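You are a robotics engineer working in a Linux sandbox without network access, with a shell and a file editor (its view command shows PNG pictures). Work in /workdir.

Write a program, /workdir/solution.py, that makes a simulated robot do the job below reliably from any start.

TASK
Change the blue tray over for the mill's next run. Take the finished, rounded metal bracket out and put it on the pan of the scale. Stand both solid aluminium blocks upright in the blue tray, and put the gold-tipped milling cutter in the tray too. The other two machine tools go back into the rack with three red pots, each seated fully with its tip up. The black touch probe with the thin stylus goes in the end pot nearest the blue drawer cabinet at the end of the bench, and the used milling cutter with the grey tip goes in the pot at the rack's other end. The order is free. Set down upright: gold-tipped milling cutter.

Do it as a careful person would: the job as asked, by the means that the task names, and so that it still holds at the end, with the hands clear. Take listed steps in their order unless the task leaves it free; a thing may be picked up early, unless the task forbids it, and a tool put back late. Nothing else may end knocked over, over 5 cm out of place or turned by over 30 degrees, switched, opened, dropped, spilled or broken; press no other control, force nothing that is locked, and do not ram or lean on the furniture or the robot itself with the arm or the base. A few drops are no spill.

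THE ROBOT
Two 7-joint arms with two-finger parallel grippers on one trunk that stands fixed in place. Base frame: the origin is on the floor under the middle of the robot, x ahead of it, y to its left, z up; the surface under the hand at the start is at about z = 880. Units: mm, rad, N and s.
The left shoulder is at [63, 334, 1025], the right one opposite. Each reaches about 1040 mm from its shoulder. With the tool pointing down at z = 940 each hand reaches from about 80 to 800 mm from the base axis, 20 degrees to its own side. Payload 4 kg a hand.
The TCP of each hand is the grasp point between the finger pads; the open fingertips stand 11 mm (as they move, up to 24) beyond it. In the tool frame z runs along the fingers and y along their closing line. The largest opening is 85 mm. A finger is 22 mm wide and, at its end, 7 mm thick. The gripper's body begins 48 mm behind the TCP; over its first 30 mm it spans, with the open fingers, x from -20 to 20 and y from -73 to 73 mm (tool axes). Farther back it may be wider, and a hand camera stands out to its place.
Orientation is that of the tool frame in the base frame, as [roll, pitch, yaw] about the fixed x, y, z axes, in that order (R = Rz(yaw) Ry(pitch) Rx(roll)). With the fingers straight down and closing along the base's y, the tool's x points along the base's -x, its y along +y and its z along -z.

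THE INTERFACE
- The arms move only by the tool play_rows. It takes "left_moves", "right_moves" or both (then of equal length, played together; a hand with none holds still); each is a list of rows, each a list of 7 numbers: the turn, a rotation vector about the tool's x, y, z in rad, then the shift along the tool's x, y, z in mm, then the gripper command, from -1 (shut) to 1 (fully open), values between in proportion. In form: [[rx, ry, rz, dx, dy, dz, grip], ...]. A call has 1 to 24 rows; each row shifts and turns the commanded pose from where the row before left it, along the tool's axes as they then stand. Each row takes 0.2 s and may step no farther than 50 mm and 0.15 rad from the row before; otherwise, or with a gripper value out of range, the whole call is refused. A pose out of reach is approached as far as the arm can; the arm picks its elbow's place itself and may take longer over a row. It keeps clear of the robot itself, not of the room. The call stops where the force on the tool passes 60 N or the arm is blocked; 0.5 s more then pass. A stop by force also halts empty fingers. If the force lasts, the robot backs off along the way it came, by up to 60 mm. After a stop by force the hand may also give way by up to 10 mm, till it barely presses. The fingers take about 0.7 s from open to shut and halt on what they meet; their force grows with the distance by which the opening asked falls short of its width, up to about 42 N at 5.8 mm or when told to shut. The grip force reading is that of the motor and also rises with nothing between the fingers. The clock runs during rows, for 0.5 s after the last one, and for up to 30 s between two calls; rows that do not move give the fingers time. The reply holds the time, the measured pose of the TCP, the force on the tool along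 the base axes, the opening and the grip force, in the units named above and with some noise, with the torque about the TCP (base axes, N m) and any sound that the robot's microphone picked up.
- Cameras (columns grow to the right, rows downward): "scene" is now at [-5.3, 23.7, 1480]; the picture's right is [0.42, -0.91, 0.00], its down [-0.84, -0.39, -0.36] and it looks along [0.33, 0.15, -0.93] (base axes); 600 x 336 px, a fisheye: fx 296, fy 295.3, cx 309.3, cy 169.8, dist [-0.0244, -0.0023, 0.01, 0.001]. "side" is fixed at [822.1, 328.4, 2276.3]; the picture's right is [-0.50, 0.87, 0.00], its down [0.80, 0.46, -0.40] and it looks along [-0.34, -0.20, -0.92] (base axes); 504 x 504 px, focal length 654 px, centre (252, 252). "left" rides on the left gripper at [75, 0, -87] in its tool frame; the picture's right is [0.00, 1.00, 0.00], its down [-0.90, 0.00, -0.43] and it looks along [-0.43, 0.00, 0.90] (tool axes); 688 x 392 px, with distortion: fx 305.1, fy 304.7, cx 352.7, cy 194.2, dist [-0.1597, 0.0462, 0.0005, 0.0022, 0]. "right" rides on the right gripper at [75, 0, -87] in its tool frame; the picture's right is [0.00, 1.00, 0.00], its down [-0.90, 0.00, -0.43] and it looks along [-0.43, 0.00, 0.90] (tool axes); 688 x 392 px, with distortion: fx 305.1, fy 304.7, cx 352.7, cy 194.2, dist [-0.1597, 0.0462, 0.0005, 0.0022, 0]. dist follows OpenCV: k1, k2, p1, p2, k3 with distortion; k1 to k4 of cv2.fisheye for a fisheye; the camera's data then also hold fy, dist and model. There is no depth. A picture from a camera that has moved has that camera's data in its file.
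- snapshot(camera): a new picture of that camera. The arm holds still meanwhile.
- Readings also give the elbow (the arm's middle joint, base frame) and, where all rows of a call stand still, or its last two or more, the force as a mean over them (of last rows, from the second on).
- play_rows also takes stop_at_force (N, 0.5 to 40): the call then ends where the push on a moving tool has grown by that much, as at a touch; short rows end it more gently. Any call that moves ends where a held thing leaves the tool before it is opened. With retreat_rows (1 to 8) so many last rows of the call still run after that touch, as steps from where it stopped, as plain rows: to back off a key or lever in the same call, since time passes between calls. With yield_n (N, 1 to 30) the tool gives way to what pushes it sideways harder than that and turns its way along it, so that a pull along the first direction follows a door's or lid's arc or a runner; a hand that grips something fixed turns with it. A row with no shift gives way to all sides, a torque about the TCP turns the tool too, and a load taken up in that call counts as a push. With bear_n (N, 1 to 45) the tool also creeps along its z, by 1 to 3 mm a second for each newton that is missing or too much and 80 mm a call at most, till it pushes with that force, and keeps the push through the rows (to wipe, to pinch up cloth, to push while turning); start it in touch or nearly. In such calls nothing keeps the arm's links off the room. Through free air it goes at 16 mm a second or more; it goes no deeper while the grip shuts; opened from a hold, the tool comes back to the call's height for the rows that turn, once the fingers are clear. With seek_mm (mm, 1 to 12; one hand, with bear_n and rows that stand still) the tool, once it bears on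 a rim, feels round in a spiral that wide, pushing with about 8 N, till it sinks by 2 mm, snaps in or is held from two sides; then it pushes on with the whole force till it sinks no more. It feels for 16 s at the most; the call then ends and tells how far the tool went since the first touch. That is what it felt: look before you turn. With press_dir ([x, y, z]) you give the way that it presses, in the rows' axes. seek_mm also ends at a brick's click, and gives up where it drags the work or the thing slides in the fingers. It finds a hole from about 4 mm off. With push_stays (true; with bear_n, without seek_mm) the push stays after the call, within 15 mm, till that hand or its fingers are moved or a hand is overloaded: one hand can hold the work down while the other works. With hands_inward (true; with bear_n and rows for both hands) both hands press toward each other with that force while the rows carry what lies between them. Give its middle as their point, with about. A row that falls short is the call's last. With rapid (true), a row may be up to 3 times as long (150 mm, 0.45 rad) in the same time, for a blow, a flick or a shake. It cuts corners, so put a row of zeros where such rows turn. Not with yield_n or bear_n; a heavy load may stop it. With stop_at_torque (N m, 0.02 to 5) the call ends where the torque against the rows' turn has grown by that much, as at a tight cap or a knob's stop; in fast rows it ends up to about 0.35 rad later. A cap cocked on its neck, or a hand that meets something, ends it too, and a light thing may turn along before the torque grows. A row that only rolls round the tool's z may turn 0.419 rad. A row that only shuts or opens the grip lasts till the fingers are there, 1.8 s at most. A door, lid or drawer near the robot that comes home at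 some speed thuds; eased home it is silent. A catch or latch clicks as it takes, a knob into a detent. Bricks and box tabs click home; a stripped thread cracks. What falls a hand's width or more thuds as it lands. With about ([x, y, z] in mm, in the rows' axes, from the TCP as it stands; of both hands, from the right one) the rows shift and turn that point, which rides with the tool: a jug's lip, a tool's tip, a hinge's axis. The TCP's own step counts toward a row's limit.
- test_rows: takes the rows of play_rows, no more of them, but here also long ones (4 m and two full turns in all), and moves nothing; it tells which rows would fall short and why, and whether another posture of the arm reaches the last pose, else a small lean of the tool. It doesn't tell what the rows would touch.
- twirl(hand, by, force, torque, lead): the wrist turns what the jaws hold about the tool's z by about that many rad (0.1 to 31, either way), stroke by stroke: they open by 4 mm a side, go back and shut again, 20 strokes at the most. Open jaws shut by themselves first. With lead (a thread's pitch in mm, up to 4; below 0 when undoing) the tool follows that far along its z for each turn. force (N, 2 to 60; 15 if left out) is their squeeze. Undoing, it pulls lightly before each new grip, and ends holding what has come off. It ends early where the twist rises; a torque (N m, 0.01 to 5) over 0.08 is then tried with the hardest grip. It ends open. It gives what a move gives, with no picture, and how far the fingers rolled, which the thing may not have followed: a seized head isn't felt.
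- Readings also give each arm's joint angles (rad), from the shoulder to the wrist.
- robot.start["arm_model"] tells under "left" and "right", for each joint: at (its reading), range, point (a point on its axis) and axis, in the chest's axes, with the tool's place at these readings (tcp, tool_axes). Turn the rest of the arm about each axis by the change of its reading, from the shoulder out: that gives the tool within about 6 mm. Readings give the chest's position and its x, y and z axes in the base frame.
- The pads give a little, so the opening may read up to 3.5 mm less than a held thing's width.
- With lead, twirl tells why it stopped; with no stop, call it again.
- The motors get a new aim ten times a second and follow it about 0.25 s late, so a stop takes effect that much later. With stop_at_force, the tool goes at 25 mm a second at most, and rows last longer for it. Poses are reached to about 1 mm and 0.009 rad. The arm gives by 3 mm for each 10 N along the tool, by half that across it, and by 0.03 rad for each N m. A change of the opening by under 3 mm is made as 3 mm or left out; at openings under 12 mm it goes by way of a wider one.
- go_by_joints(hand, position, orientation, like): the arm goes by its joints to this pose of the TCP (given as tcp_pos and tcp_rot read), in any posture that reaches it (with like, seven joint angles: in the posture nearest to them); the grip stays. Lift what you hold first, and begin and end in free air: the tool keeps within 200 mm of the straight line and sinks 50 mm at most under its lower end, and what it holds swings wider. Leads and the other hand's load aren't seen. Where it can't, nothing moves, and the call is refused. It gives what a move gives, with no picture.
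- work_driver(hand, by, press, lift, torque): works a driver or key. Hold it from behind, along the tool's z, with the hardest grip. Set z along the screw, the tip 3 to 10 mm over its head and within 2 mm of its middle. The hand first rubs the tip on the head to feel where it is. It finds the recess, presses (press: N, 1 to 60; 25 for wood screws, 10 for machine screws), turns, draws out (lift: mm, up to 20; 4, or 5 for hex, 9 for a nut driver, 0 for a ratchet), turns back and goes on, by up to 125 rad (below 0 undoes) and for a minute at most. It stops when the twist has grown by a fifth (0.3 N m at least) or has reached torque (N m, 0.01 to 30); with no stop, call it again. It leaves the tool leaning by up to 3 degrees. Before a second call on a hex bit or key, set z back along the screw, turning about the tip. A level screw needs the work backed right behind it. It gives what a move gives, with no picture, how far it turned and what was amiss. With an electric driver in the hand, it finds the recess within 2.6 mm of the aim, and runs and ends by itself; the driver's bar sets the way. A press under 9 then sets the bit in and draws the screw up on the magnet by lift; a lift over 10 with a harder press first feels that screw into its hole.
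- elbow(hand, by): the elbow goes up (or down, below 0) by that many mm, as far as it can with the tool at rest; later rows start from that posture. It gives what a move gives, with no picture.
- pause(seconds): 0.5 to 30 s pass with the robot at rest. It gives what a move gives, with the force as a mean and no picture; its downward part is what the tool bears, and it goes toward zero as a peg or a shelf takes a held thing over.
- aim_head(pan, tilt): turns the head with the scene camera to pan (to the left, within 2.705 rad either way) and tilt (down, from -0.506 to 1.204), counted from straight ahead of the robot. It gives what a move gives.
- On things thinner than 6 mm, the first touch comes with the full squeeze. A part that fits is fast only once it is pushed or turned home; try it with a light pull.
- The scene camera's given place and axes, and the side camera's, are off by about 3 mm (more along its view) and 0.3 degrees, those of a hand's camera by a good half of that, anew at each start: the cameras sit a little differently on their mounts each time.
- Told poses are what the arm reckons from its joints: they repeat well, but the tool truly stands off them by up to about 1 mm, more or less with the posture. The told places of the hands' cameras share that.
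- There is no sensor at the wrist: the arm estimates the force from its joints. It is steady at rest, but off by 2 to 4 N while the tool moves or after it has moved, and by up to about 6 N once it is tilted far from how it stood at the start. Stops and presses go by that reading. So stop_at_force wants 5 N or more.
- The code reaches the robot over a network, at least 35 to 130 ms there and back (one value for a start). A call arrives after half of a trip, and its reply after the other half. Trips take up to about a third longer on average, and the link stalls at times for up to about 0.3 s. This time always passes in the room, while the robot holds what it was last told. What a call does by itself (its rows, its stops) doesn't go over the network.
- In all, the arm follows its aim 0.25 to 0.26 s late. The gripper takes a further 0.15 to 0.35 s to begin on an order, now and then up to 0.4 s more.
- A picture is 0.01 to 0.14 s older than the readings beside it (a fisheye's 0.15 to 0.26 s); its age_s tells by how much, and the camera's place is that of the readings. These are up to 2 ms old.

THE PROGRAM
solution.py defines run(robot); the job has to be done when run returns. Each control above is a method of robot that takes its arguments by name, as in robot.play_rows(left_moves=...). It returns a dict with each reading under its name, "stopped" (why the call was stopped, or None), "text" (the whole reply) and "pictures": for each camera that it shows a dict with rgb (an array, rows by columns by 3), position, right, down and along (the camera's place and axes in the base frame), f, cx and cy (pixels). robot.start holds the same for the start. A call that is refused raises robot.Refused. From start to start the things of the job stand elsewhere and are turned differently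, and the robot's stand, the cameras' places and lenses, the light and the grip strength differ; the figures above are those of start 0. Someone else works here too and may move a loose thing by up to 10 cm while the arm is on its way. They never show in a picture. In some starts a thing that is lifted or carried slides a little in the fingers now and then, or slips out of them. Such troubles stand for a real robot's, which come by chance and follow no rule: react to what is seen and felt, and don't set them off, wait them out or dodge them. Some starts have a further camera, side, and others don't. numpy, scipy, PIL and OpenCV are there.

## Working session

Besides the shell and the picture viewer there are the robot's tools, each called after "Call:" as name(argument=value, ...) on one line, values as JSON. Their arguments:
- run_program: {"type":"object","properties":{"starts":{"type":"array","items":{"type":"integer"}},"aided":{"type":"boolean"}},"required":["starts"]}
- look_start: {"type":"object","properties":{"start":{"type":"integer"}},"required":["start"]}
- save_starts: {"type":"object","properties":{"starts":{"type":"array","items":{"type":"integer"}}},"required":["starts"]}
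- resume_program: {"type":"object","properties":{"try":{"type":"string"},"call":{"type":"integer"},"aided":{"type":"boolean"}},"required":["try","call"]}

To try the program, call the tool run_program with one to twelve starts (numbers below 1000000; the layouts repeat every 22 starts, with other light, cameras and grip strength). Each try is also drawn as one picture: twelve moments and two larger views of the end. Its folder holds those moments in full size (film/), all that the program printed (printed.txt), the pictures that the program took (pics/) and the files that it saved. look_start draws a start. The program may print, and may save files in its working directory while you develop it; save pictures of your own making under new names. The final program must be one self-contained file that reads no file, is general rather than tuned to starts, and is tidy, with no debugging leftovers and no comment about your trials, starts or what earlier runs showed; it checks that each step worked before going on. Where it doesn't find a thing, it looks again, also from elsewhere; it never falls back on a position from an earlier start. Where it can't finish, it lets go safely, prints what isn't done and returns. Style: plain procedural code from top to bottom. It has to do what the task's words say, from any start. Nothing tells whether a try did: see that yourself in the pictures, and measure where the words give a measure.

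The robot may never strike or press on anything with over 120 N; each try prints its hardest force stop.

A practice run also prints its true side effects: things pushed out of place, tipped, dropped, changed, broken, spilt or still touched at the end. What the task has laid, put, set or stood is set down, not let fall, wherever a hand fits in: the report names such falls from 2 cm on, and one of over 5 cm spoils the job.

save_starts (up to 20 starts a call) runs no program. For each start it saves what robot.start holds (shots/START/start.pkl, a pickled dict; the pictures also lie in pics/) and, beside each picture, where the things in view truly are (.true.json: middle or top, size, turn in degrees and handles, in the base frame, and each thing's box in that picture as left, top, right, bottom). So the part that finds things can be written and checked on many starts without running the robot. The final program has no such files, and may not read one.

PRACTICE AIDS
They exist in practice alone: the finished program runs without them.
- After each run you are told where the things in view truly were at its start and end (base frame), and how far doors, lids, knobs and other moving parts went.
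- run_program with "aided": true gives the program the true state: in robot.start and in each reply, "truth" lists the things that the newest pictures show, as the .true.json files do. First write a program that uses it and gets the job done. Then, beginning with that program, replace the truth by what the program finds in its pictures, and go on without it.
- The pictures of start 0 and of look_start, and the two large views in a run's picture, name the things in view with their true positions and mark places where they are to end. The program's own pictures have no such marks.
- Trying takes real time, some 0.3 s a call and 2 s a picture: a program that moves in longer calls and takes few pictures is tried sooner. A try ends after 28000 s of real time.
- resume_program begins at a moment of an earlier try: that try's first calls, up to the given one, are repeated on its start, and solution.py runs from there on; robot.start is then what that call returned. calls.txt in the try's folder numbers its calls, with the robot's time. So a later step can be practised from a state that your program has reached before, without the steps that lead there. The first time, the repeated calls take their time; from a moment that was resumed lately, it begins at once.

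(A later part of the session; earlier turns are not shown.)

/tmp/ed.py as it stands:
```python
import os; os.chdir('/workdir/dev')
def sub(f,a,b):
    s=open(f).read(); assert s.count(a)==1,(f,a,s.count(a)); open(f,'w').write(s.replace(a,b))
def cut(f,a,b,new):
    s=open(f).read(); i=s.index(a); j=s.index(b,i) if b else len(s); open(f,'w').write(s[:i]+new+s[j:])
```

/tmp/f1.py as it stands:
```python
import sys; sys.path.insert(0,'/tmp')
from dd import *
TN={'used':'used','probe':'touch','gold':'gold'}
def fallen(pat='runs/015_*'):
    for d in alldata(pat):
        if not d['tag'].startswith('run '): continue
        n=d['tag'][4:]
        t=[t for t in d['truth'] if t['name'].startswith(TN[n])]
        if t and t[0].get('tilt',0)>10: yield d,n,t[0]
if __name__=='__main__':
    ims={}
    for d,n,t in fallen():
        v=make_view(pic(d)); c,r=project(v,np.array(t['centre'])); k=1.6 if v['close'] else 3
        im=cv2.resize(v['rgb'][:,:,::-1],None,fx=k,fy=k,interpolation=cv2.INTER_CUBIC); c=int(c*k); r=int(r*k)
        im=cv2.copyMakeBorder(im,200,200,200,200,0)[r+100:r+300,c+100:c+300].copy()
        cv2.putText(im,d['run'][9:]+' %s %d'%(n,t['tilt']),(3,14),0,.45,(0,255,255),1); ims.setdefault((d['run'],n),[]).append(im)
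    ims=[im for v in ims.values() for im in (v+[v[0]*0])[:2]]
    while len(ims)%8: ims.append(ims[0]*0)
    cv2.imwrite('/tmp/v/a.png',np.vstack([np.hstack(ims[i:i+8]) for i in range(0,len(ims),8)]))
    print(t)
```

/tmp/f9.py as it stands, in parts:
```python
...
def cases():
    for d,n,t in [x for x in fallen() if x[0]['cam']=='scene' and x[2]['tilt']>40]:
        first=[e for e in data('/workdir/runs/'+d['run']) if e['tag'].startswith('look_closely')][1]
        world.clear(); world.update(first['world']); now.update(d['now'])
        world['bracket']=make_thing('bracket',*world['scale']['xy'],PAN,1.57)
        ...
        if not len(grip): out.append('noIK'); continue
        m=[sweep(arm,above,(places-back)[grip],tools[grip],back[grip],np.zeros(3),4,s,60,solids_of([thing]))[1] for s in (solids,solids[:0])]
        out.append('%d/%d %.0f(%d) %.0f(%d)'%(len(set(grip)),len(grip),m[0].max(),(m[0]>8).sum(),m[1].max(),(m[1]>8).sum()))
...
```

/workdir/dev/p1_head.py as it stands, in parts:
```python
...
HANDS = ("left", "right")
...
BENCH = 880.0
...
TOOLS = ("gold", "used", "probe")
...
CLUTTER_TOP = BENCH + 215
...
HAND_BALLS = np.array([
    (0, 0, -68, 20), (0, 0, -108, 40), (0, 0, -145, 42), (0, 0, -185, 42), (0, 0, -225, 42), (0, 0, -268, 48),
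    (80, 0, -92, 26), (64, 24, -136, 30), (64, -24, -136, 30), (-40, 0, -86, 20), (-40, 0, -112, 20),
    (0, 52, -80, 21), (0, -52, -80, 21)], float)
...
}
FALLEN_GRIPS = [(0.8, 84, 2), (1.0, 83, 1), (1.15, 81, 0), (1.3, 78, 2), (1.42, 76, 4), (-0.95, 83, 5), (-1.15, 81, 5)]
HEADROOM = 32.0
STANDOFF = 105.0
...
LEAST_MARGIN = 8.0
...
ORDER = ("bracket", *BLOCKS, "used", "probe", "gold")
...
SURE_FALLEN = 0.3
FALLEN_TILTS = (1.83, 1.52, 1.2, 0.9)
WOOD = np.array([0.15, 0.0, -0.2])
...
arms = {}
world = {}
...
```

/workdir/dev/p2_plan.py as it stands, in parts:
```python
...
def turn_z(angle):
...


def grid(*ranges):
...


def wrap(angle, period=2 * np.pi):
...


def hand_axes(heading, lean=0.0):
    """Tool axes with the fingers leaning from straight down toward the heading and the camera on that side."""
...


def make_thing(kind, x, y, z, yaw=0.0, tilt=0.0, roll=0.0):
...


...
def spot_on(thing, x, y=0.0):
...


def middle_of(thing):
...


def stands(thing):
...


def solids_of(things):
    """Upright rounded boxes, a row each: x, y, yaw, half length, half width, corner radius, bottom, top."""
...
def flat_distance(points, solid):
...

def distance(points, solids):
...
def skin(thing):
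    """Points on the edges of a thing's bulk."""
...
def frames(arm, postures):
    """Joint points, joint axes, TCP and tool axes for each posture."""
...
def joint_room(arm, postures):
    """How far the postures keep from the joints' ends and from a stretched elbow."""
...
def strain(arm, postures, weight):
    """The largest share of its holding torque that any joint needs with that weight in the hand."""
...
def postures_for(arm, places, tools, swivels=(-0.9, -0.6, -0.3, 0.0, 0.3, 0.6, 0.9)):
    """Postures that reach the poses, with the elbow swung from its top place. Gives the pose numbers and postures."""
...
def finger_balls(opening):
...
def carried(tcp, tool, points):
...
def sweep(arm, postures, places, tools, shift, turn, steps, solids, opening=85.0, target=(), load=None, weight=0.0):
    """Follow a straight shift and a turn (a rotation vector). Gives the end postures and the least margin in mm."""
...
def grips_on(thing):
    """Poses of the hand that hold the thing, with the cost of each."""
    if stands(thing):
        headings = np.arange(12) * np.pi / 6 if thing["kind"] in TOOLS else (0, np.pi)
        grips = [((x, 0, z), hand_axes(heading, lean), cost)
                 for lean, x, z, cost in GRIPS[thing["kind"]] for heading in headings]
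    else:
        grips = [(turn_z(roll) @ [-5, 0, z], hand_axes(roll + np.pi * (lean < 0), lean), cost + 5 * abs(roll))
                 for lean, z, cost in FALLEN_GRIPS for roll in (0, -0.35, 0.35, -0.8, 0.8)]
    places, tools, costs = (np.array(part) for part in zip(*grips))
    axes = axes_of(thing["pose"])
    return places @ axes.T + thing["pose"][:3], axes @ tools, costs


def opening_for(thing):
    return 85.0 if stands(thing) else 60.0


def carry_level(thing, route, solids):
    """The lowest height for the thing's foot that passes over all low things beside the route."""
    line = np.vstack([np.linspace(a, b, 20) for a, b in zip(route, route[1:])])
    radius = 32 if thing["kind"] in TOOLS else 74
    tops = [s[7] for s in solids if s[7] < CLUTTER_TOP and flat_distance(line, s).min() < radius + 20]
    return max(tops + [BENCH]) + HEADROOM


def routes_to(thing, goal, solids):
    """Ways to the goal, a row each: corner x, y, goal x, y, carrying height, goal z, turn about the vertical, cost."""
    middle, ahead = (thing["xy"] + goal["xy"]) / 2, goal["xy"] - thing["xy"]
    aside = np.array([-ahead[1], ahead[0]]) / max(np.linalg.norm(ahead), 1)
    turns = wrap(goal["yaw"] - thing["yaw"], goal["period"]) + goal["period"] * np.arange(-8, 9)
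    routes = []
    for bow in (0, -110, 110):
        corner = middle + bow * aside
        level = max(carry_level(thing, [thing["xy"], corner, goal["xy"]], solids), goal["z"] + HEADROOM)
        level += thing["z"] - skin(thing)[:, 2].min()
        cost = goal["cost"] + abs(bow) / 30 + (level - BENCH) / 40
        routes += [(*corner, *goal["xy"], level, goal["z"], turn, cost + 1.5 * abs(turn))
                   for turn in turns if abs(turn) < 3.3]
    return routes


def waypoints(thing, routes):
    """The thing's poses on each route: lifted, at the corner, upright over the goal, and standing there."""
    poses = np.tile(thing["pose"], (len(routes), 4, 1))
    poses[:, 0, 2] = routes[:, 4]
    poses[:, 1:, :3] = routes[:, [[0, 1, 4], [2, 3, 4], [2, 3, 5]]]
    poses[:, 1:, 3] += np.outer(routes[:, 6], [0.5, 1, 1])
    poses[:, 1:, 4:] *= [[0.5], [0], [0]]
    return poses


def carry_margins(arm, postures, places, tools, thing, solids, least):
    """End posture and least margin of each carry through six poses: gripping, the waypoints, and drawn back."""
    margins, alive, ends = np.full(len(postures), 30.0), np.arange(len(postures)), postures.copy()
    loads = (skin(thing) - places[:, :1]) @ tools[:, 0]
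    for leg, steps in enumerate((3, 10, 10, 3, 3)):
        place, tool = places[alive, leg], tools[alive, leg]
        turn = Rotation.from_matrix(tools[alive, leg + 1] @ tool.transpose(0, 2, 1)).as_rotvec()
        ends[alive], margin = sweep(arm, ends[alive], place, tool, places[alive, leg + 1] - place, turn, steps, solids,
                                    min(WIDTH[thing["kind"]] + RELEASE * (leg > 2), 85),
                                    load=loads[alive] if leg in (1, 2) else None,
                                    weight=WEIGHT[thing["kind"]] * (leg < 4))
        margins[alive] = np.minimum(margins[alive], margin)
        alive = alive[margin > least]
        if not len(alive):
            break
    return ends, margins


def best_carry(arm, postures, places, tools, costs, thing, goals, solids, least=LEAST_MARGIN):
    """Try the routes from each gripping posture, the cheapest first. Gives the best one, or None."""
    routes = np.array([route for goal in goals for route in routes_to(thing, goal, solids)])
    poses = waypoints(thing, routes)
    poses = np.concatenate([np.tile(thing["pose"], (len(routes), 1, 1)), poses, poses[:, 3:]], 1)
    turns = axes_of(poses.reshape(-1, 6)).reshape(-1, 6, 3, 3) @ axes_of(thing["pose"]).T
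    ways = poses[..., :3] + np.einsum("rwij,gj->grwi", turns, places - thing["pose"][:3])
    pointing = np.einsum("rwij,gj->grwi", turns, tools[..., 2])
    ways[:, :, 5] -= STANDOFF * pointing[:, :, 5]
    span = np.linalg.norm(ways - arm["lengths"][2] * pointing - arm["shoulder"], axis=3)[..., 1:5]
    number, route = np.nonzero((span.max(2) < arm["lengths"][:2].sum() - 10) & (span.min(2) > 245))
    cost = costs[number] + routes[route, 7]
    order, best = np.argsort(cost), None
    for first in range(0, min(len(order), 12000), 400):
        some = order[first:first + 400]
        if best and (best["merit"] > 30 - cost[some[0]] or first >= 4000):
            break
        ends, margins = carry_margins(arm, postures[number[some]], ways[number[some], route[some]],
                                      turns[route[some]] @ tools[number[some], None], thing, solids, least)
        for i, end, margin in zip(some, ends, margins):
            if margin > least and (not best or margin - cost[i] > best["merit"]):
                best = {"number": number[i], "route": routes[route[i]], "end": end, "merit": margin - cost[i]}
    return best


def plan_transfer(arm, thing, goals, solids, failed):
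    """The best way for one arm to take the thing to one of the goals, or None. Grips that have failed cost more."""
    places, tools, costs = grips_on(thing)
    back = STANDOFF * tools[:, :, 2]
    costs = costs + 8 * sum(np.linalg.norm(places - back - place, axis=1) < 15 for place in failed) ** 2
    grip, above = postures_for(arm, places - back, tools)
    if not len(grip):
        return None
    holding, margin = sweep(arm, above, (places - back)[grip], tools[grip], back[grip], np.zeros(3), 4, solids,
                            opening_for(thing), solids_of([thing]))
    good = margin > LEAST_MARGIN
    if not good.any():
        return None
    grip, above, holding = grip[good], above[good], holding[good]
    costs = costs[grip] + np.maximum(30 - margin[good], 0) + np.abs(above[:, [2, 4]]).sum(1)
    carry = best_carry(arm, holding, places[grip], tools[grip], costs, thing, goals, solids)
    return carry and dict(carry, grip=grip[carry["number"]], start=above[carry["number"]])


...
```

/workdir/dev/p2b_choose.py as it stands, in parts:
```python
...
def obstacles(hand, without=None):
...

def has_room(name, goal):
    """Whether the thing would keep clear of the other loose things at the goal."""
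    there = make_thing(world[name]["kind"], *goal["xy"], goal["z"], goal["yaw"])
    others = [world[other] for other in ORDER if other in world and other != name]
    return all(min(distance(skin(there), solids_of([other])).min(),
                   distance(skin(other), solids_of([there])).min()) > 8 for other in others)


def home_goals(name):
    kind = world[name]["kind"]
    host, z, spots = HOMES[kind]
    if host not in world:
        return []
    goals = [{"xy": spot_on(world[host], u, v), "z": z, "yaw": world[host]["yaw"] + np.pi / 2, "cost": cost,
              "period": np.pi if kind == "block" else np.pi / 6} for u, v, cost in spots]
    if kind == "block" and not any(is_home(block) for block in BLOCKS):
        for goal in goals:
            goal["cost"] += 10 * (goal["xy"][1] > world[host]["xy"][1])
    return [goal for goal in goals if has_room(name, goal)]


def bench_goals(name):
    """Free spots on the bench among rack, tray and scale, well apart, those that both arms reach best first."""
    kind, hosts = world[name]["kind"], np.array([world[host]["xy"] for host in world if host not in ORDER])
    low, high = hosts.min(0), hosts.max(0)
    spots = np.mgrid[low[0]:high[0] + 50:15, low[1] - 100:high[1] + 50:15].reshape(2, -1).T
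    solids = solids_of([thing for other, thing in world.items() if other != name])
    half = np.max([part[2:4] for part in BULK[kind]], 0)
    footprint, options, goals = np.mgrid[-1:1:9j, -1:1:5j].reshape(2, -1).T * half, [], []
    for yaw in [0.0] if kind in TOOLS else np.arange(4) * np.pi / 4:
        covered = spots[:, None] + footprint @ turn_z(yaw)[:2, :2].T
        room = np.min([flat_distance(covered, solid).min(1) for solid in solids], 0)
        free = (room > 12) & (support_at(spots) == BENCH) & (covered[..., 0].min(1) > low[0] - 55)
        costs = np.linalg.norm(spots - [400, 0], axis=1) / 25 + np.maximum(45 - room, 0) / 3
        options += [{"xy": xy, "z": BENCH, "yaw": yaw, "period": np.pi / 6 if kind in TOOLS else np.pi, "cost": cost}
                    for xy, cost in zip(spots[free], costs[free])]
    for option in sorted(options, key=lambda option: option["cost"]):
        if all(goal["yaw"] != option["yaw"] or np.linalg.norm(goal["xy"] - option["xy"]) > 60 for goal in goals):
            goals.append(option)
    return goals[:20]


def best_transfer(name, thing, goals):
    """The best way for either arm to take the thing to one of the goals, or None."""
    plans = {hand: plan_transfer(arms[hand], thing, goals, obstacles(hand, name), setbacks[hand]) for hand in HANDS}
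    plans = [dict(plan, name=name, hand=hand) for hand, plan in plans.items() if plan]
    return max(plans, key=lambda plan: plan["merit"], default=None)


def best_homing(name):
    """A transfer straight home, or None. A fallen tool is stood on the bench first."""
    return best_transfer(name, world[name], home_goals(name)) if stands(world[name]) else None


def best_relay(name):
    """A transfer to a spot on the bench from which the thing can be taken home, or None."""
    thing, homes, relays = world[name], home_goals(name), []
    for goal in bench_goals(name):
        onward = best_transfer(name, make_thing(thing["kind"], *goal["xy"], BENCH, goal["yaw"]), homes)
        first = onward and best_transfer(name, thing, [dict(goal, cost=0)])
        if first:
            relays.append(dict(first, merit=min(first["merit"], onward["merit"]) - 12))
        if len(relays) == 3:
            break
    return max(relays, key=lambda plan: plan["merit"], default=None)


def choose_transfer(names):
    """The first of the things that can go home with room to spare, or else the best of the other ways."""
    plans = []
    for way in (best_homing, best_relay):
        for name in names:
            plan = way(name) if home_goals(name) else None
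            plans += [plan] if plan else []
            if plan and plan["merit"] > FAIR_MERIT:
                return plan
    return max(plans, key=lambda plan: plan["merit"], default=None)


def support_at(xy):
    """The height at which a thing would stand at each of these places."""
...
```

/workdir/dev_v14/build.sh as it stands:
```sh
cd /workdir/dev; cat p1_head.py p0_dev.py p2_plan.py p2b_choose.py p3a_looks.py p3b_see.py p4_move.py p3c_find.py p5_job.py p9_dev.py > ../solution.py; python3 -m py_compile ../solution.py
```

View /tmp/v/a.png

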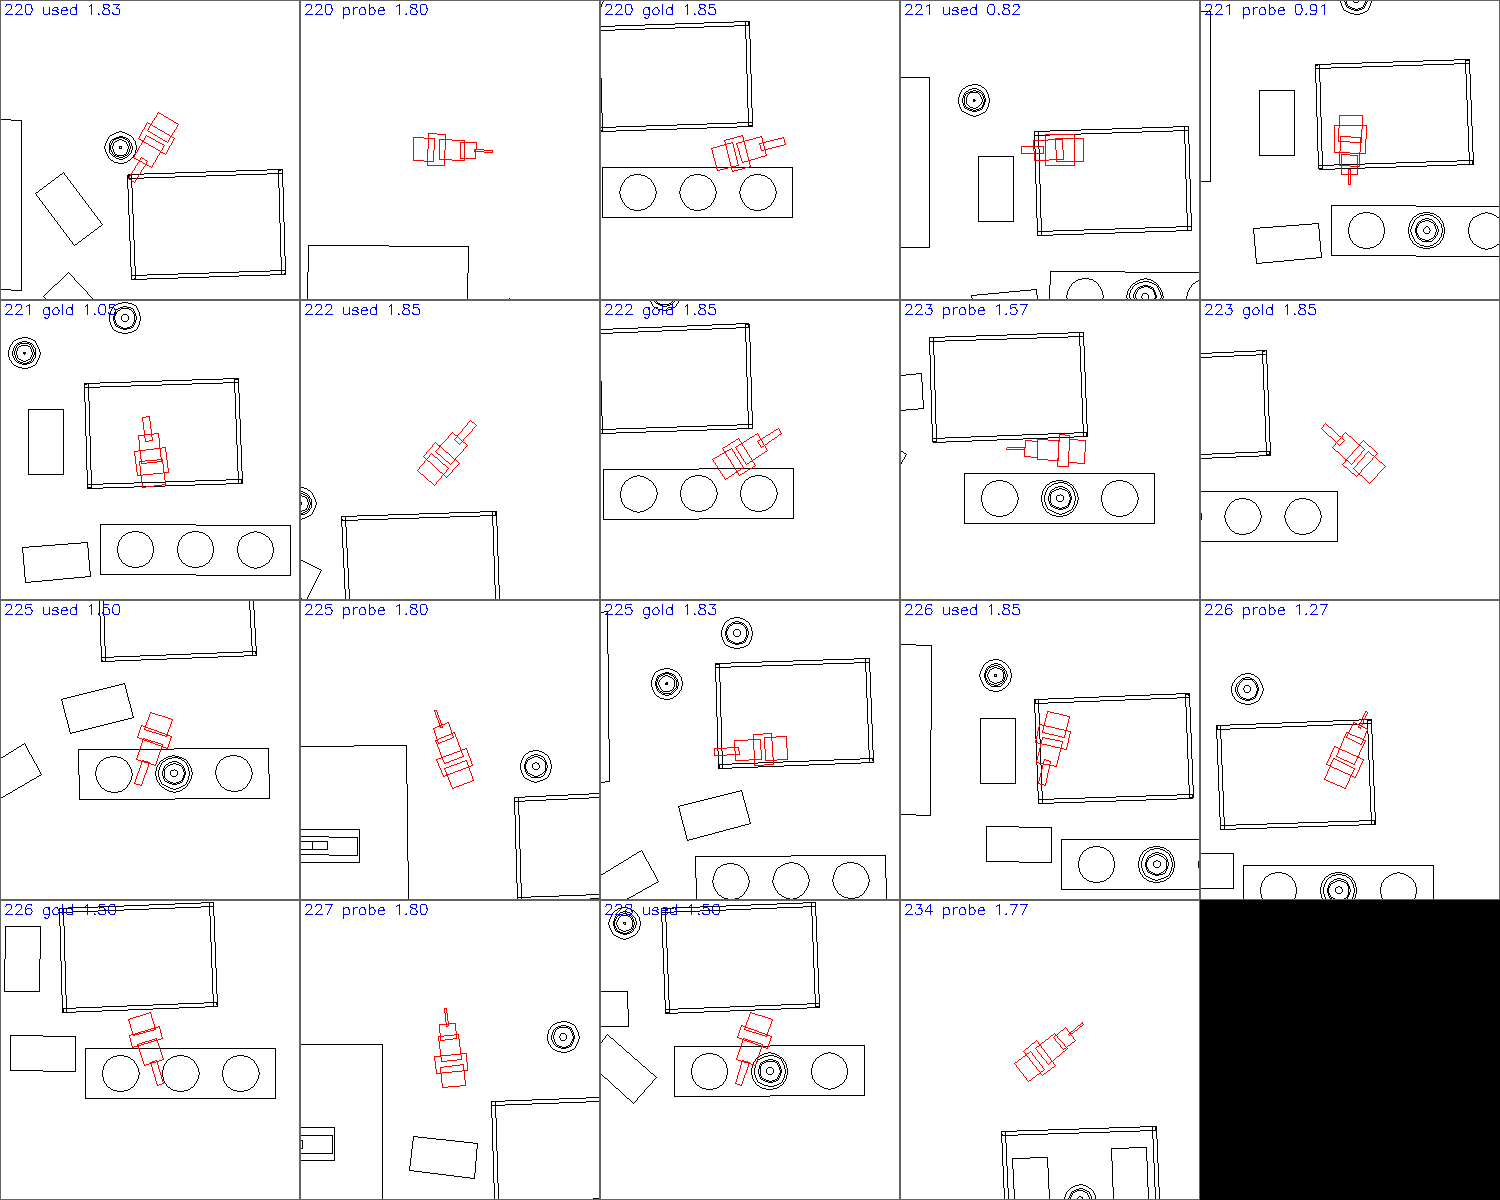

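```bash
cd /workdir/runs; for d in 00* 01[0-46]*; do f=$d/log.txt; [ -f $f ] || f=$d/printed.txt; n=$(grep -c 'left the tool' $f); [ $n -gt 0 ] && { echo "## $d $(tail -2 $d/printed.txt | head -1 | cut -c1-60)"; grep -B3 'left the tool' $f | grep -v '!!\|pic\|near\|far\|^--' | cut -c1-105 | grep -B1 'stopped in row.*the held\|stopped in row [0-9]* (\(left\|right\) hand): the h' | grep -v '^--'; }; done 2>/dev/null | head -90
```

```text
## 006_start1 gj right 2 [-0.91  0.04  0.23  1.51 -0.13  1.84 -0.23] dq [ 
## 009_start1    up 259.8 [ 240.8 -150.2 1110.2] F [-0.7, 0.2, -7.5] w 41.
   up 233.3 [ 240.5 -149.3 1109.8] F [1.1, -0.1, -8.6] w 41.5 
   down 238.1 [ 240.5 -150.4 1012. ] F [-0.7, -0.3, 3.1] w 31.3 stopped in row 7 (left hand): the held th
## 011_start1 The tray is changed over.
218      shut [704.4  -8.7 965.1] F [-2.2, 1.4, -0.1] w 43.1 36.4  
220      move [ 703.8   -8.9 1034.5] F [-1.0, 0.8, -0.4] w 28.5 1.3 stopped in row 6 (left hand): the hel
330      shut [633.7 192.3 965. ] F [0.8, 1.4, -0.3] w 43.1 36.4  
332      move [ 634.3  192.7 1077.3] F [-0.9, -1.3, -0.9] w 17.7 1.6 stopped in row 9 (right hand): the h
## 011_start4 The tray is changed over.
431      move [ 567.7   75.8 1045.1] F [-0.4, 3.3, -25.6] w 69.9 30.8  
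434      move [ 486.1  111.5 1050.3] F [0.9, 0.8, -0.4] w 0.0 13.8 stopped in row 7 (left hand): the held
## 012_start112 The tray is changed over.
46      shut [ 570.  -155.9  962.8] F [1.6, 0.6, 1.0] w 16.0 30.8  
48      move [ 569.8 -156.7 1038.1] F [2.5, -0.4, -0.4] w 0.0 24.8 stopped in row 7 (left hand): the held
## 012_start119 The tray is changed over.
394      shut [ 240.2 -200.1  992.8] F [0.2, 2.3, -0.8] w 41.6 31.7  
396      move [ 240.8 -200.5 1055.4] F [1.9, -1.4, -0.8] w 13.1 22.1 stopped in row 6 (right hand): the h
## 012_start126 Not done: used
166      move [ 497.1   47.3 1093.9] F [0.7, -0.7, -9.0] w 43.2 29.7  
169      move [ 240.5   70.2 1095.3] F [0.8, -2.5, -1.8] w 30.4 1.6 stopped in row 11 (left hand): the he
387      shut [240.2 -49.8 977.8] F [2.4, -2.4, -1.1] w 42.9 29.8  
389      move [ 240.   -50.  1046.3] F [1.9, -0.6, -1.7] w 32.5 0.1 stopped in row 7 (left hand): the hel
## 013_start158 The tray is changed over.
486      shut [421.9 168.5 966.1] F [-2.4, 2.1, 0.6] w 69.9 34.9  
488      move [ 422.4  168.1 1036.7] F [0.8, 1.2, 0.7] w 25.6 1.9 stopped in row 6 (right hand): the held
601      shut [567.5  75.9 959.3] F [0.1, -3.7, -0.2] w 69.9 34.2  
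604      move [ 567.5   76.8 1038.9] F [-2.2, -0.2, -1.3] w 32.8 2.0 stopped in row 8 (left hand): the he
## 014_start201 The tray is changed over.
121      shut [470.1  -4.5 961.3] F [0.4, 0.5, 0.6] w 16.0 32.6  
123      move [ 470.9   -4.7 1029.1] F [2.0, -0.8, -0.5] w 0.0 23.5 stopped in row 6 (left hand): the hel
## 014_start209 The tray is changed over.
126      shut [ 469.3 -126.7  961.2] F [0.6, 0.0, -0.1] w 15.8 44.0  
128      move [ 469.4 -126.8 1030.6] F [1.1, 1.8, -0.1] w 0.0 35.1 stopped in row 6 (left hand): the held
457      tip probe score 0.84 share 1.00 [ 240.56 -270.32 1017.88   -2.62   -0.      0.02] err [-0.44 -1.
460      move [ 237.5 -272.1 1039.3] F [1.1, 2.8, 5.8] w 5.0 42.1 stopped in row 7 (left hand): the held 
517      shut [ 241.4 -151.2  978.2] F [0.7, 2.2, 2.4] w 43.2 43.6  
519      move [ 241.2 -151.5 1053.9] F [0.4, 0.0, -0.4] w 32.8 1.2 stopped in row 8 (right hand): the hel
## 016_start234 Not done: probe
210      shut [708.3  41.4 959.8] F [1.6, 0.6, 0.2] w 16.1 44.6  
212      move [ 708.    40.7 1018.7] F [-0.2, 0.3, 0.7] w 0.0 36.2 stopped in row 6 (left hand): the held
545      shut [ 389.8 -199.6  978.4] F [-2.8, -4.4, 3.8] w 43.1 43.9  
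547      move [ 388.8 -199.2 1038. ] F [-0.7, 0.1, -1.6] w 23.6 1.9 stopped in row 6 (right hand): the he
760      shut [852.7 -44.9 964.3] F [1.0, -1.1, 0.1] w 42.5 44.7  
764      move [ 852.7  -44.5 1144.4] F [-1.6, -0.9, -0.2] w 1.6 2.4 stopped in row 14 (right hand): the h
841      shut [855.7 -34.7 962.9] F [0.4, -1.2, -2.1] w 41.9 44.3  
844      move [ 854.9  -34.3 1097. ] F [1.0, -0.9, -1.5] w 0.3 1.8 stopped in row 11 (left hand): the hel
```

```bash
cd /tmp; cat > e20.py <<'E'
from ed import *
cut('p1_head.py','FALLEN_GRIPS = ','HEADROOM','''# Ways to take a fallen tool by its neck: lean of the hand from the tool's axis, and grip point over its foot.
FALLEN_GRIPS = [(0.8, 84), (1.0, 83), (1.15, 81), (1.3, 78), (1.42, 76), (1.8, 78), (2.05, 82), (2.3, 86)]
''')
sub('p1_head.py','FALLEN_TILTS = (1.83, 1.52, 1.2, 0.9)','LYING = 1.83\nFALLEN_TILTS = (LYING, 1.52, 1.2, 0.9)')
sub('p2_plan.py','''        grips = [(turn_z(roll) @ [-5, 0, z], hand_axes(roll + np.pi * (lean < 0), lean), cost + 5 * abs(roll))
                 for lean, z, cost in FALLEN_GRIPS for roll in (0, -0.35, 0.35, -0.8, 0.8)]
''','''        grips = [(turn_z(roll) @ [-short, 0, z], hand_axes(roll + np.pi * (side < 0), side * lean),
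                  5 * abs(roll) + short - 3 * side)
                 for (lean, z), roll, short, side in product(FALLEN_GRIPS, (0, -0.3, 0.3, -0.6, 0.6), (5, 12), (1, -1))]
''')
sub('p2_plan.py','return 85.0 if stands(thing) else 60.0','return 85.0 if stands(thing) else 52.0')
E
python3 e20.py; sed -i 's/np.zeros(3),4,s,60,/np.zeros(3),4,s,52,/' f9.py; python3 - <<'E'
import sys; sys.path.insert(0,'/tmp')
from f9 import *
for r,n in cases():
    thing=world[n]; M=[]
    for hand in HANDS:
        arm=arms[hand]; solids=obstacles(hand,n)
        places,tools,costs=grips_on(thing); back=STANDOFF*tools[:,:,2]
        grip,above=postures_for(arm,places-back,tools)
        m=np.full(len(places),-99.)
        if len(grip): np.maximum.at(m,grip,sweep(arm,above,(places-back)[grip],tools[grip],back[grip],np.zeros(3),4,solids,52,solids_of([thing]))[1])
        M.append(m)
    M=np.max(M,0).reshape(8,5,2,2)
    print(r,n[:4],'%.2f'%thing['pose'][4],M.max((1,3)).T.round().astype(int).tolist())
E
```

```text
220 used 1.83 [[-20, -11, -8, -12, -13, -7, -1, -3], [-17, -13, -10, -9, -7, -5, -2, 1]]
220 prob 1.80 [[-99, 3, 2, 2, 3, 3, 2, -29], [-99, 8, 8, 8, 8, 9, 6, -32]]
220 gold 1.85 [[-99, -59, -28, -2, -1, -3, -2, -1], [-96, -54, -23, 0, -2, -3, -2, -2]]
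221 used 0.82 [[4, 2, 2, 2, 2, 5, 7, -7], [9, 7, 6, 6, 6, 9, 12, -2]]
221 prob 0.91 [[15, 12, 11, 12, 9, -2, 1, -99], [20, 17, 16, 17, 14, 2, 4, -99]]
221 gold 1.05 [[41, 42, 45, 49, 46, 22, 14, -10], [46, 49, 52, 55, 51, 28, 17, -6]]
222 used 1.85 [[-99, -99, -99, -99, -99, 1, 6, 12], [-99, -99, -99, -99, -99, 6, 12, 19]]
222 gold 1.85 [[-99, -97, -37, -13, -10, 3, 4, 0], [-99, -92, -66, -10, -10, 7, 5, 3]]
223 prob 1.57 [[-2, -2, -1, -1, -1, -2, -1, -2], [-2, -1, -1, -1, -1, -1, -1, -2]]
223 gold 1.85 [[11, 15, 15, 15, 15, 16, 14, 12], [17, 22, 21, 21, 22, 22, 20, 19]]
225 used 1.50 [[-7, -3, -2, -1, -1, -4, -5, -9], [-1, 1, 1, 3, 4, -3, -5, -7]]
225 prob 1.80 [[-99, -99, -99, -99, -99, -31, 16, 15], [-99, -99, -99, -99, -99, -29, 21, 22]]
225 gold 1.83 [[-11, -7, -7, -5, -4, -3, -3, -1], [-6, -7, -3, -3, -3, -3, -1, -1]]
226 used 1.85 [[-27, -20, -11, -3, -2, -1, 0, 0], [-21, -18, -4, 0, 0, 3, 2, 1]]
226 prob 1.27 [[-2, 2, 4, 5, 5, 4, 4, 1], [-2, 4, 6, 6, 8, 9, 8, 6]]
226 gold 1.50 [[-3, 4, 5, 6, 7, 5, 4, -5], [-1, 5, 6, 7, 7, 5, 4, -1]]
227 prob 1.80 [[-99, -99, -99, -99, -99, 10, 16, 15], [-99, -99, -99, -99, -99, 16, 23, 22]]
228 used 1.50 [[-11, -7, -4, -3, -3, -4, -3, -11], [-11, -6, -1, 0, -1, -4, -4, -5]]
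234 prob 1.77 [[-99, -99, -99, -99, -99, -99, -22, 0], [-99, -99, -99, -99, -99, -99, -14, 6]]
```

```bash
cd /tmp; cat > e21.py <<'E'
from ed import *
cut('p2_plan.py','def opening_for','def carry_level','''def room_for_fingers(thing):
    """The opening that needs free room. A fallen tool rolls aside, so the fingers can squeeze in beside it."""
    return 85.0 if stands(thing) else 30.0


''')
sub('p2_plan.py','opening_for(thing), solids_of','room_for_fingers(thing), solids_of')
sub('p3c_find.py','opening_for(thing), solids_of','room_for_fingers(thing), solids_of') if 'opening_for' in open('p3c_find.py').read() else sub('p5_job.py','opening_for(thing), solids_of','room_for_fingers(thing), solids_of')
cut('p2_plan.py','def carry_level','def carry_margins','''def carry_level(thing, route, solids):
    """The lowest height for the thing's foot at which it passes over all low things beside the route."""
    line = np.vstack([np.linspace(a, b, 20) for a, b in zip(route, route[1:])])
    radius = 32 if thing["kind"] in TOOLS and stands(thing) else 74
    tops = [s[7] for s in solids if s[7] < CLUTTER_TOP and flat_distance(line, s).min() < radius + 20]
    return max(tops + [BENCH]) + HEADROOM + (0 if stands(thing) else LYING_FOOT - BENCH)


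def routes_to(thing, goal, solids):
    """Ways to the goal, a row each: corner x, y, carrying height, the pose at the end, and the cost."""
    middle, ahead = (thing["xy"] + goal["xy"]) / 2, goal["xy"] - thing["xy"]
    aside = np.array([-ahead[1], ahead[0]]) / max(np.linalg.norm(ahead), 1)
    turns = wrap(goal["yaw"] - thing["yaw"], goal["period"]) + goal["period"] * np.arange(-8, 9)
    routes = []
    for bow in (0, -110, 110):
        corner = middle + bow * aside
        level = max(carry_level(thing, [middle_of(thing), corner, middle_of(goal)], solids), goal["z"] + HEADROOM)
        cost = goal["cost"] + abs(bow) / 30 + (level - BENCH) / 40
        routes += [(*corner, level, *goal["pose"][:3], thing["yaw"] + turn, *goal["pose"][4:], cost + 1.5 * abs(turn))
                   for turn in turns if abs(turn) < 3.3]
    return routes


def waypoints(thing, routes):
    """The thing's poses on each route: where it is, lifted, at the corner, over the goal, and set down."""
    start, end = thing["pose"], routes[:, None, 3:9]
    poses = start + (end - start) * np.array([0, 0, 0.5, 1, 1])[:, None]
    poses[:, 2, :2] = routes[:, :2]
    poses[:, 1:4, 2] = routes[:, 2:3]
    return poses


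''')
sub('p2_plan.py','''    poses = waypoints(thing, routes)
    poses = np.concatenate([np.tile(thing["pose"], (len(routes), 1, 1)), poses, poses[:, 3:]], 1)
''','''    poses = waypoints(thing, routes)[:, [0, 1, 2, 3, 4, 4]]
''')
sub('p2_plan.py','cost = costs[number] + routes[route, 7]','cost = costs[number] + routes[route, 9]')
sub('p2_plan.py','''"""End posture and least margin of each carry through six poses: gripping, the waypoints, and drawn back."""''','''"""End posture and least margin of each carry through six poses of the hand: the waypoints, then drawn back."""''')
sub('p1_head.py','LYING = 1.83\n','LYING = 1.83\nLYING_FOOT = BENCH + 45\n')
sub('p2b_choose.py','''def has_room(name, goal):
    """Whether the thing would keep clear of the other loose things at the goal."""
    there = make_thing(world[name]["kind"], *goal["xy"], goal["z"], goal["yaw"])
    others = [world[other] for other in ORDER if other in world and other != name]
    return all(min(distance(skin(there), solids_of([other])).min(),
                   distance(skin(other), solids_of([there])).min()) > 8 for other in others)
''','''def make_goal(thing, period, cost):
    """The thing as it is to end, turned from there by any multiple of the period."""
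    return dict(thing, period=period, cost=cost)


def has_room(name, goal):
    """Whether the thing would keep clear of the other loose things at the goal."""
    others = [world[other] for other in ORDER if other in world and other != name]
    return all(min(distance(skin(goal), solids_of([other])).min(),
                   distance(skin(other), solids_of([goal])).min()) > 8 for other in others)
''')
sub('p2b_choose.py','''    goals = [{"xy": spot_on(world[host], u, v), "z": z, "yaw": world[host]["yaw"] + np.pi / 2, "cost": cost,
              "period": np.pi if kind == "block" else np.pi / 6} for u, v, cost in spots]
''','''    goals = [make_goal(make_thing(kind, *spot_on(world[host], u, v), z, world[host]["yaw"] + np.pi / 2),
                       np.pi if kind == "block" else np.pi / 6, cost) for u, v, cost in spots]
''')
cut('p2b_choose.py','def bench_goals','def best_transfer','''def bench_goals(name, tilt=0.0):
    """Free spots on the bench among rack, tray and scale, well apart, those that both arms reach best first."""
    kind, hosts = world[name]["kind"], np.array([world[host]["xy"] for host in world if host not in ORDER])
    low, high = hosts.min(0), hosts.max(0)
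    spots = np.mgrid[low[0]:high[0] + 50:15, low[1] - 100:high[1] + 50:15].reshape(2, -1).T
    solids = solids_of([thing for other, thing in world.items() if other != name])
    period = 2 * np.pi if tilt else np.pi / 6 if kind in TOOLS else np.pi
    outline, options, goals = skin(make_thing(kind, 0, 0, 0, 0, tilt)), [], []
    footprint = grid(*np.linspace(outline.min(0), outline.max(0), 7).T[:2])
    for yaw in np.arange(0, period, np.pi / 4):
        covered = spots[:, None] + footprint @ turn_z(yaw)[:2, :2].T
        room = np.min([flat_distance(covered, solid).min(1) for solid in solids], 0)
        free = (room > 12) & (support_at(spots) == BENCH) & (covered[..., 0].min(1) > low[0] - 55)
        costs = np.linalg.norm(covered.mean(1) - [400, 0], axis=1) / 25 + np.maximum(45 - room, 0) / 3
        options += [make_goal(make_thing(kind, *xy, LYING_FOOT if tilt else BENCH, yaw, tilt), period, cost)
                    for xy, cost in zip(spots[free], costs[free])]
    for option in sorted(options, key=lambda option: option["cost"]):
        if all(goal["yaw"] != option["yaw"] or np.linalg.norm(goal["xy"] - option["xy"]) > 60 for goal in goals):
            goals.append(option)
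    return goals[:20]


''')
cut('p2b_choose.py','def best_relay','def choose_transfer','''def best_relay(name, tilt=0.0):
    """A transfer to a spot on the bench from which the thing can be taken on, or None."""
    next_goals, relays = bench_goals(name) if tilt else home_goals(name), []
    for goal in bench_goals(name, tilt):
        onward = best_transfer(name, goal, next_goals)
        first = onward and best_transfer(name, world[name], [dict(goal, cost=0)])
        if first:
            relays.append(dict(first, merit=min(first["merit"], onward["merit"]) - 12))
        if len(relays) == 3:
            break
    return max(relays, key=lambda plan: plan["merit"], default=None)


def best_turning(name):
    """A transfer that lays a fallen tool out so that it can be stood up, or None."""
    return None if stands(world[name]) else best_relay(name, LYING)


''')
sub('p2b_choose.py','for way in (best_homing, best_relay):','for way in (best_homing, best_relay, best_turning):')
E
python3 e21.py; cat > f11.py <<'E'
from f9 import *
import itertools
for r,n in itertools.islice(cases(),int(sys.argv[1]),None,2):
    out=[]
    for way in (best_relay,best_turning):
        t0=time.time(); p=way(n)
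        out.append((p and (p['hand'][0],FALLEN_GRIPS[p['grip']//20][0],p['grip']%20,round(p['merit']),p['route'][[3,4,6]].round(1).tolist()),'%.0fs'%(time.time()-t0)))
    print(r,n[:4],out,flush=True)
E
export OMP_NUM_THREADS=1; (timeout 550 python3 f11.py 0 > o0.txt 2>&1 &  timeout 550 python3 f11.py 1 > o1.txt 2>&1; wait); cat o0.txt o1.txt
```

```text
220 used [(None, '14s'), (None, '161s')]
220 gold [(None, '24s'), (('r', 1.3, np.int64(3), -39, [235.5, 410.4, 4.7]), '169s')]
220 prob [(None, '16s'), (None, '176s')]
221 used [(('l', 0.8, np.int64(0), -27, [312.8, 202.2, 1.6]), '79s'), (('r', 1.42, np.int64(2), -51, [237.8, 457.2, -1.6]), '192s')]
```

```bash
cd /tmp; cat > e22.py <<'E'
from ed import *
cut('p2b_choose.py','def best_homing','def choose_transfer','''def best_homing(name):
    """A transfer straight home, or None. A fallen tool is stood on the bench first."""
    return best_transfer(name, world[name], home_goals(name) if stands(world[name]) else bench_goals(name))


def best_relay(name):
    """A transfer to a spot on the bench from which the thing can be taken on, or None."""
    if not stands(world[name]):
        return best_transfer(name, world[name], bench_goals(name, LYING))
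    relays = []
    for goal in bench_goals(name):
        onward = best_transfer(name, goal, home_goals(name))
        first = onward and best_transfer(name, world[name], [dict(goal, cost=0)])
        if first:
            relays.append(dict(first, merit=min(first["merit"], onward["merit"]) - 12))
        if len(relays) == 3:
            break
    return max(relays, key=lambda plan: plan["merit"], default=None)


''')
sub('p2b_choose.py','for way in (best_homing, best_relay, best_turning):','for way in (best_homing, best_relay):')
sub('p2b_choose.py','''    for yaw in np.arange(0, period, np.pi / 4):''','''    for yaw in np.arange(2, 7) * np.pi / 4 if tilt else np.arange(0, period, np.pi / 4):''')
sub('p2b_choose.py','''    """Free spots on the bench among rack, tray and scale, well apart, those that both arms reach best first."""''','''    """Free spots on the bench among rack, tray and scale, well apart, those that both arms reach best first.

    A tool that is to lie there points across or at the robot: from such a pose it can be stood up.
    """''')
sub('p2_plan.py','''    span = np.linalg.norm(ways - arm["lengths"][2] * pointing - arm["shoulder"], axis=3)[..., 1:5]
    number, route = np.nonzero((span.max(2) < arm["lengths"][:2].sum() - 10) & (span.min(2) > 245))
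''','''    wrists = (ways - arm["lengths"][2] * pointing)[:, :, 1:5]
    span = np.linalg.norm(wrists - arm["shoulder"], axis=3)
    within_reach = (span < arm["lengths"][:2].sum() - 10) & (span > 245) & (wrists[..., 2] > BENCH + 115)
    number, route = np.nonzero(within_reach.all(2))
''')
E
python3 e22.py; sed -i 's/(best_relay,best_turning)/(best_homing,best_relay)/; s/p\[.grip.\]%20/int(p["grip"]%20)/' f11.py
export OMP_NUM_THREADS=1; (timeout 550 python3 f11.py 0 > o0.txt 2>&1 &  timeout 550 python3 f11.py 1 > o1.txt 2>&1; wait); cat o0.txt o1.txt
```

```text
220 used [(None, '1s'), (None, '1s')]
220 gold [(None, '3s'), (('r', 1.3, 3, -32, [235.5, 335.4, 4.7]), '2s')]
221 prob [(('r', 0.8, 4, -14, [237.8, 337.2, 2.1]), '34s'), (('r', 1.0, 3, -31, [237.8, 472.2, 4.7]), '25s')]
222 used [(None, '0s'), (('r', 2.3, 10, -34, [338.2, 137.6, 7.9]), '1s')]
223 prob [(None, '1s'), (None, '1s')]
225 used [(('l', 1.3, 10, -46, [238.9, 398.4, 5.2]), '29s'), (('r', 1.42, 11, -37, [388.9, -66.6, 4.7]), '9s')]
225 gold [(None, '1s'), (None, '1s')]
226 prob [(('r', 1.15, 4, -34, [239.8, 361.4, 8.4]), '19s'), (('r', 1.42, 2, -21, [239.8, 421.4, 4.7]), '10s')]
227 prob [(None, '0s'), (('l', 2.3, 0, -34, [293.6, 379.6, 1.6]), '8s')]
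234 prob [(None, '0s'), (None, '0s')]
220 prob [(None, '3s'), (None, '1s')]
221 used [(('l', 0.8, 0, -23, [237.8, 337.2, 1.6]), '25s'), (('r', 2.05, 2, -32, [237.8, 262.2, 1.6]), '15s')]
221 gold [(('r', 0.8, 8, 1, [237.8, 337.2, 1.0]), '26s'), (('r', 1.42, 0, -8, [237.8, 457.2, -1.6]), '26s')]
222 gold [(None, '1s'), (('r', 1.8, 10, -32, [338.2, 272.6, 4.7]), '2s')]
223 gold [(('r', 1.15, 0, -7, [246.6, 159.7, 2.1]), '15s'), (('r', 1.8, 2, -11, [471.6, -200.3, -1.6]), '14s')]
225 prob [(None, '0s'), (('l', 2.3, 2, -10, [388.9, -66.6, -1.6]), '2s')]
226 used [(None, '1s'), (None, '1s')]
226 gold [(('r', 1.15, 0, -34, [239.8, 361.4, 1.6]), '25s'), (('r', 1.8, 2, -22, [314.8, 196.4, 2.4]), '10s')]
228 used [(None, '1s'), (None, '1s')]
```

```bash
cd /tmp; cat > f12.py <<'E'
from f9 import *
for r,n in cases():
    if r+n[:4] not in ('220used','220prob','223prob','225gold','226used','228used','234prob'): continue
    thing=world[n]
    for hand in HANDS:
        arm=arms[hand]; solids=obstacles(hand,n)
        places,tools,costs=grips_on(thing); back=STANDOFF*tools[:,:,2]
        grip,above=postures_for(arm,places-back,tools)
        if not len(grip): print(r,n,hand,'noIK'); continue
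        hold,m=sweep(arm,above,(places-back)[grip],tools[grip],back[grip],np.zeros(3),4,solids,30,solids_of([thing]))
        i=m.argmax(); q=hold[i:i+1]; pts,_,tcp,tool=frames(arm,q)
        fb=finger_balls(30); F=carried(tcp,tool,fb); B=carried(tcp,tool,HAND_BALLS)
        print(r,n,hand,'m %.0f'%m[i],(m>8).sum(),FALLEN_GRIPS[grip[i]//20][0],grip[i]%20,'room %.2f strain %.2f'%(joint_room(arm,q)[0],strain(arm,q,9)[0]),'fing',(distance(F,solids)+6-fb[:,3])[0].round().astype(int).tolist(),'body %.0f'%(distance(B,solids)-HAND_BALLS[:,3]).min(), 'tgt %.0f'%(distance(B,solids_of([thing]))+25-HAND_BALLS[:,3]).min())
E
python3 f12.py
```

```text
220 used left m -5 0 1.8 7 room 0.45 strain 0.93 fing [27, 25, 22, 39, 37, 35, 10, 3, 12, 7, 11, 14, 11, 15, 4, 4] body -5 tgt 45
220 used right m 7 0 2.3 15 room 0.74 strain 0.85 fing [14, 17, 19, 27, 30, 32, 14, 14, 10, 14, 20, 9, 10, 17, 11, 23] body 7 tgt 23
220 probe left m 13 72 1.0 19 room 0.16 strain 1.07 fing [213, 206, 200, 209, 202, 196, 184, 181, 182, 175, 168, 178, 171, 164, 140, 120] body 59 tgt 47
220 probe right m -100 0 0.8 16 room -0.05 strain 1.18 fing [135, 130, 124, 140, 135, 130, 102, 84, 167, 162, 156, 172, 167, 162, 148, 147] body 50 tgt 50
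223 probe left m 3 0 1.15 14 room 0.25 strain 0.50 fing [8, 14, 21, 3, 10, 17, 14, 32, 35, 33, 36, 35, 34, 35, 23, 18] body 11 tgt 54
223 probe right m 3 0 1.15 14 room 0.62 strain 0.53 fing [8, 14, 21, 3, 10, 17, 14, 32, 35, 33, 36, 35, 34, 35, 23, 18] body 11 tgt 54
225 gold left m 4 0 1.8 11 room 0.28 strain 0.84 fing [8, 12, 16, 7, 11, 15, 4, 22, 40, 40, 40, 43, 47, 51, 35, 35] body 39 tgt 45
225 gold right m 7 0 2.3 19 room 0.63 strain 0.81 fing [13, 19, 25, 7, 13, 19, 12, 26, 26, 32, 39, 38, 44, 51, 42, 52] body 21 tgt 23
226 used left m -1 0 1.8 13 room 0.54 strain 0.73 fing [25, 32, 40, 27, 34, 42, 44, 63, 1, 0, 8, -1, 2, 10, 1, 22] body 35 tgt 31
226 used right m -0 0 2.05 12 room 0.23 strain 0.54 fing [1, 0, 8, 1, 0, 8, 0, 20, 24, 32, 40, 24, 32, 40, 43, 63] body 33 tgt 23
228 used left m -0 0 1.15 19 room 0.37 strain 0.49 fing [0, 6, 16, 10, 15, 22, 11, 20, 8, 19, 24, 12, 23, 33, 4, 3] body 12 tgt 53
228 used right m -0 0 1.15 19 room 0.59 strain 0.47 fing [0, 6, 16, 10, 15, 22, 11, 20, 8, 19, 24, 12, 23, 33, 4, 3] body 12 tgt 53
234 probe left noIK
234 probe right m 10 6 2.3 18 room 0.09 strain 1.10 fing [163, 154, 145, 166, 157, 148, 118, 95, 191, 182, 173, 194, 185, 175, 158, 152] body 54 tgt 23
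```

```bash
cd /tmp; cat > e23.py <<'E'
from ed import *
cut('p1_head.py','# Ways to take a fallen','HEADROOM','''# Ways to take a fallen tool by its neck or its foot: lean of the hand from the tool's axis, and grip point along it.
FALLEN_GRIPS = [(0.8, 84), (1.0, 83), (1.15, 81), (1.3, 78), (1.42, 76), (1.8, 78), (2.05, 82), (2.3, 86),
                (1.6, 16), (2.2, 8), (2.6, 5), (2.9, 6)]
''')
sub('p2_plan.py','    good = margin > LEAST_MARGIN\n','    good = margin > (LEAST_MARGIN if stands(thing) else 2)\n')
E
python3 e23.py; 
export OMP_NUM_THREADS=1; (timeout 550 python3 f11.py 0 > o0.txt 2>&1 &  timeout 550 python3 f11.py 1 > o1.txt 2>&1; wait); cat o0.txt o1.txt
```

```text
220 used [(None, '1s'), (None, '2s')]
220 gold [(None, '11s'), (('r', 2.2, 0, -10, [235.5, 275.4, 7.9]), '4s')]
221 prob [(('r', 0.8, 4, -14, [237.8, 337.2, 2.1]), '35s'), (('r', 1.0, 3, -31, [237.8, 472.2, 4.7]), '25s')]
222 used [(None, '1s'), (('r', 2.2, 8, -14, [338.2, 212.6, 7.9]), '4s')]
223 prob [(('r', 1.0, 14, -28, [246.6, 159.7, 2.6]), '11s'), (('l', 1.42, 6, -48, [246.6, 399.7, 1.6]), '5s')]
225 used [(('l', 1.15, 8, -33, [373.9, -156.6, 3.7]), '37s'), (('r', 2.2, 4, -7, [388.9, -201.6, 1.6]), '11s')]
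225 gold [(None, '12s'), (('r', 2.2, 8, -17, [388.9, -201.6, 1.6]), '5s')]
226 prob [(('r', 1.15, 4, -34, [239.8, 361.4, 8.4]), '23s'), (('r', 1.6, 2, -6, [239.8, 346.4, 4.7]), '4s')]
227 prob [(None, '1s'), (('l', 2.2, 8, -16, [293.6, 529.6, -1.6]), '4s')]
234 prob [(None, '1s'), (None, '1s')]
220 prob [(None, '6s'), (None, '1s')]
221 used [(('r', 0.8, 4, -19, [237.8, 337.2, 2.1]), '25s'), (('r', 2.05, 2, -32, [237.8, 262.2, 1.6]), '25s')]
221 gold [(('r', 0.8, 8, 1, [237.8, 337.2, 1.0]), '25s'), (('r', 1.42, 0, -8, [237.8, 457.2, -1.6]), '23s')]
222 gold [(None, '1s'), (('r', 1.6, 2, -2, [338.2, 272.6, 4.7]), '4s')]
223 gold [(('r', 1.15, 0, -7, [246.6, 159.7, 2.1]), '15s'), (('r', 1.6, 0, 9, [471.6, -200.3, -1.6]), '5s')]
225 prob [(None, '1s'), (('l', 2.2, 0, 9, [373.9, -126.6, -1.6]), '6s')]
226 used [(None, '1s'), (('r', 2.2, 4, -19, [239.8, 271.4, 1.6]), '6s')]
226 gold [(('r', 1.15, 0, -34, [239.8, 361.4, 1.6]), '27s'), (('r', 1.8, 2, -22, [314.8, 196.4, 2.4]), '11s')]
228 used [(None, '1s'), (None, '3s')]
```

```bash
cd /tmp; cat > f13.py <<'E'
from f9 import *
for r,n in cases():
    if r+n[:4] not in ('220prob','234prob'): continue
    thing=world[n]; G=bench_goals(n,LYING); print(r,len(G),[(g['pose'][[0,1,3]].round(1).tolist()) for g in G[:8]])
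    for hand in HANDS:
        arm=arms[hand]; solids=obstacles(hand,n)
        places,tools,costs=grips_on(thing); back=STANDOFF*tools[:,:,2]
        grip,above=postures_for(arm,places-back,tools)
        if not len(grip): print(r,n,hand,'noIK'); continue
        hold,m=sweep(arm,above,(places-back)[grip],tools[grip],back[grip],np.zeros(3),4,solids,30,solids_of([thing]))
        for k in range(12):
            s=(grip//20==k)
            if s.any():
                up=sweep(arm,hold[s],places[grip[s]],tools[grip[s]],np.array([0,0,135.]),np.zeros(3),3,solids,42,weight=9)
                print('  ',hand,FALLEN_GRIPS[k],'m %.0f'%m[s].max(),'strain %.2f'%strain(arm,hold[s],9).min(),'lift %.0f'%np.minimum(m[s],up[1]).max(),'%.2f'%strain(arm,up[0],9).min())
E
python3 f13.py
```

```text
220 6 [[235.5, 200.4, 1.6], [235.5, 350.4, 4.7], [235.5, 275.4, 1.6], [235.5, 425.4, 4.7], [235.5, 350.4, 1.6], [235.5, 425.4, 1.6]]
   left (1.0, 83) m 13 strain 1.02 lift -100 1.05
   left (1.15, 81) m 12 strain 0.98 lift 7 1.00
   left (1.3, 78) m 12 strain 0.96 lift 12 0.97
   left (1.42, 76) m 12 strain 0.95 lift 12 0.96
   left (1.8, 78) m 13 strain 0.95 lift 12 0.96
   left (2.05, 82) m 6 strain 0.95 lift -20 0.97
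   left (2.3, 86) m -29 strain 0.98 lift -50 1.01
   left (1.6, 16) m 26 strain 0.94 lift 15 0.95
   left (2.2, 8) m -34 strain 0.98 lift -100 1.02
   right (0.8, 84) m -100 strain 1.18 lift -100 1.11
   right (1.0, 83) m -100 strain 1.17 lift -100 1.09
   right (1.15, 81) m -100 strain 1.14 lift -100 1.05
234 20 [[493.3, 75.4, 3.1], [523.3, 15.4, 2.4], [463.3, 165.4, 3.9], [478.3, 60.4, 2.4], [403.3, 45.4, 1.6], [568.3, 75.4, 3.1], [403.3, 195.4, 4.7], [493.3, 150.4, 3.1]]
   left (2.6, 5) m 23 strain 1.10 lift -100 1.05
   left (2.9, 6) m 5 strain 1.05 lift -100 1.06
   right (2.05, 82) m -14 strain 1.12 lift -100 1.07
   right (2.3, 86) m 10 strain 1.10 lift -100 1.08
   right (2.2, 8) m 17 strain 1.05 lift -100 1.07
   right (2.6, 5) m 4 strain 1.07 lift -100 1.06
```

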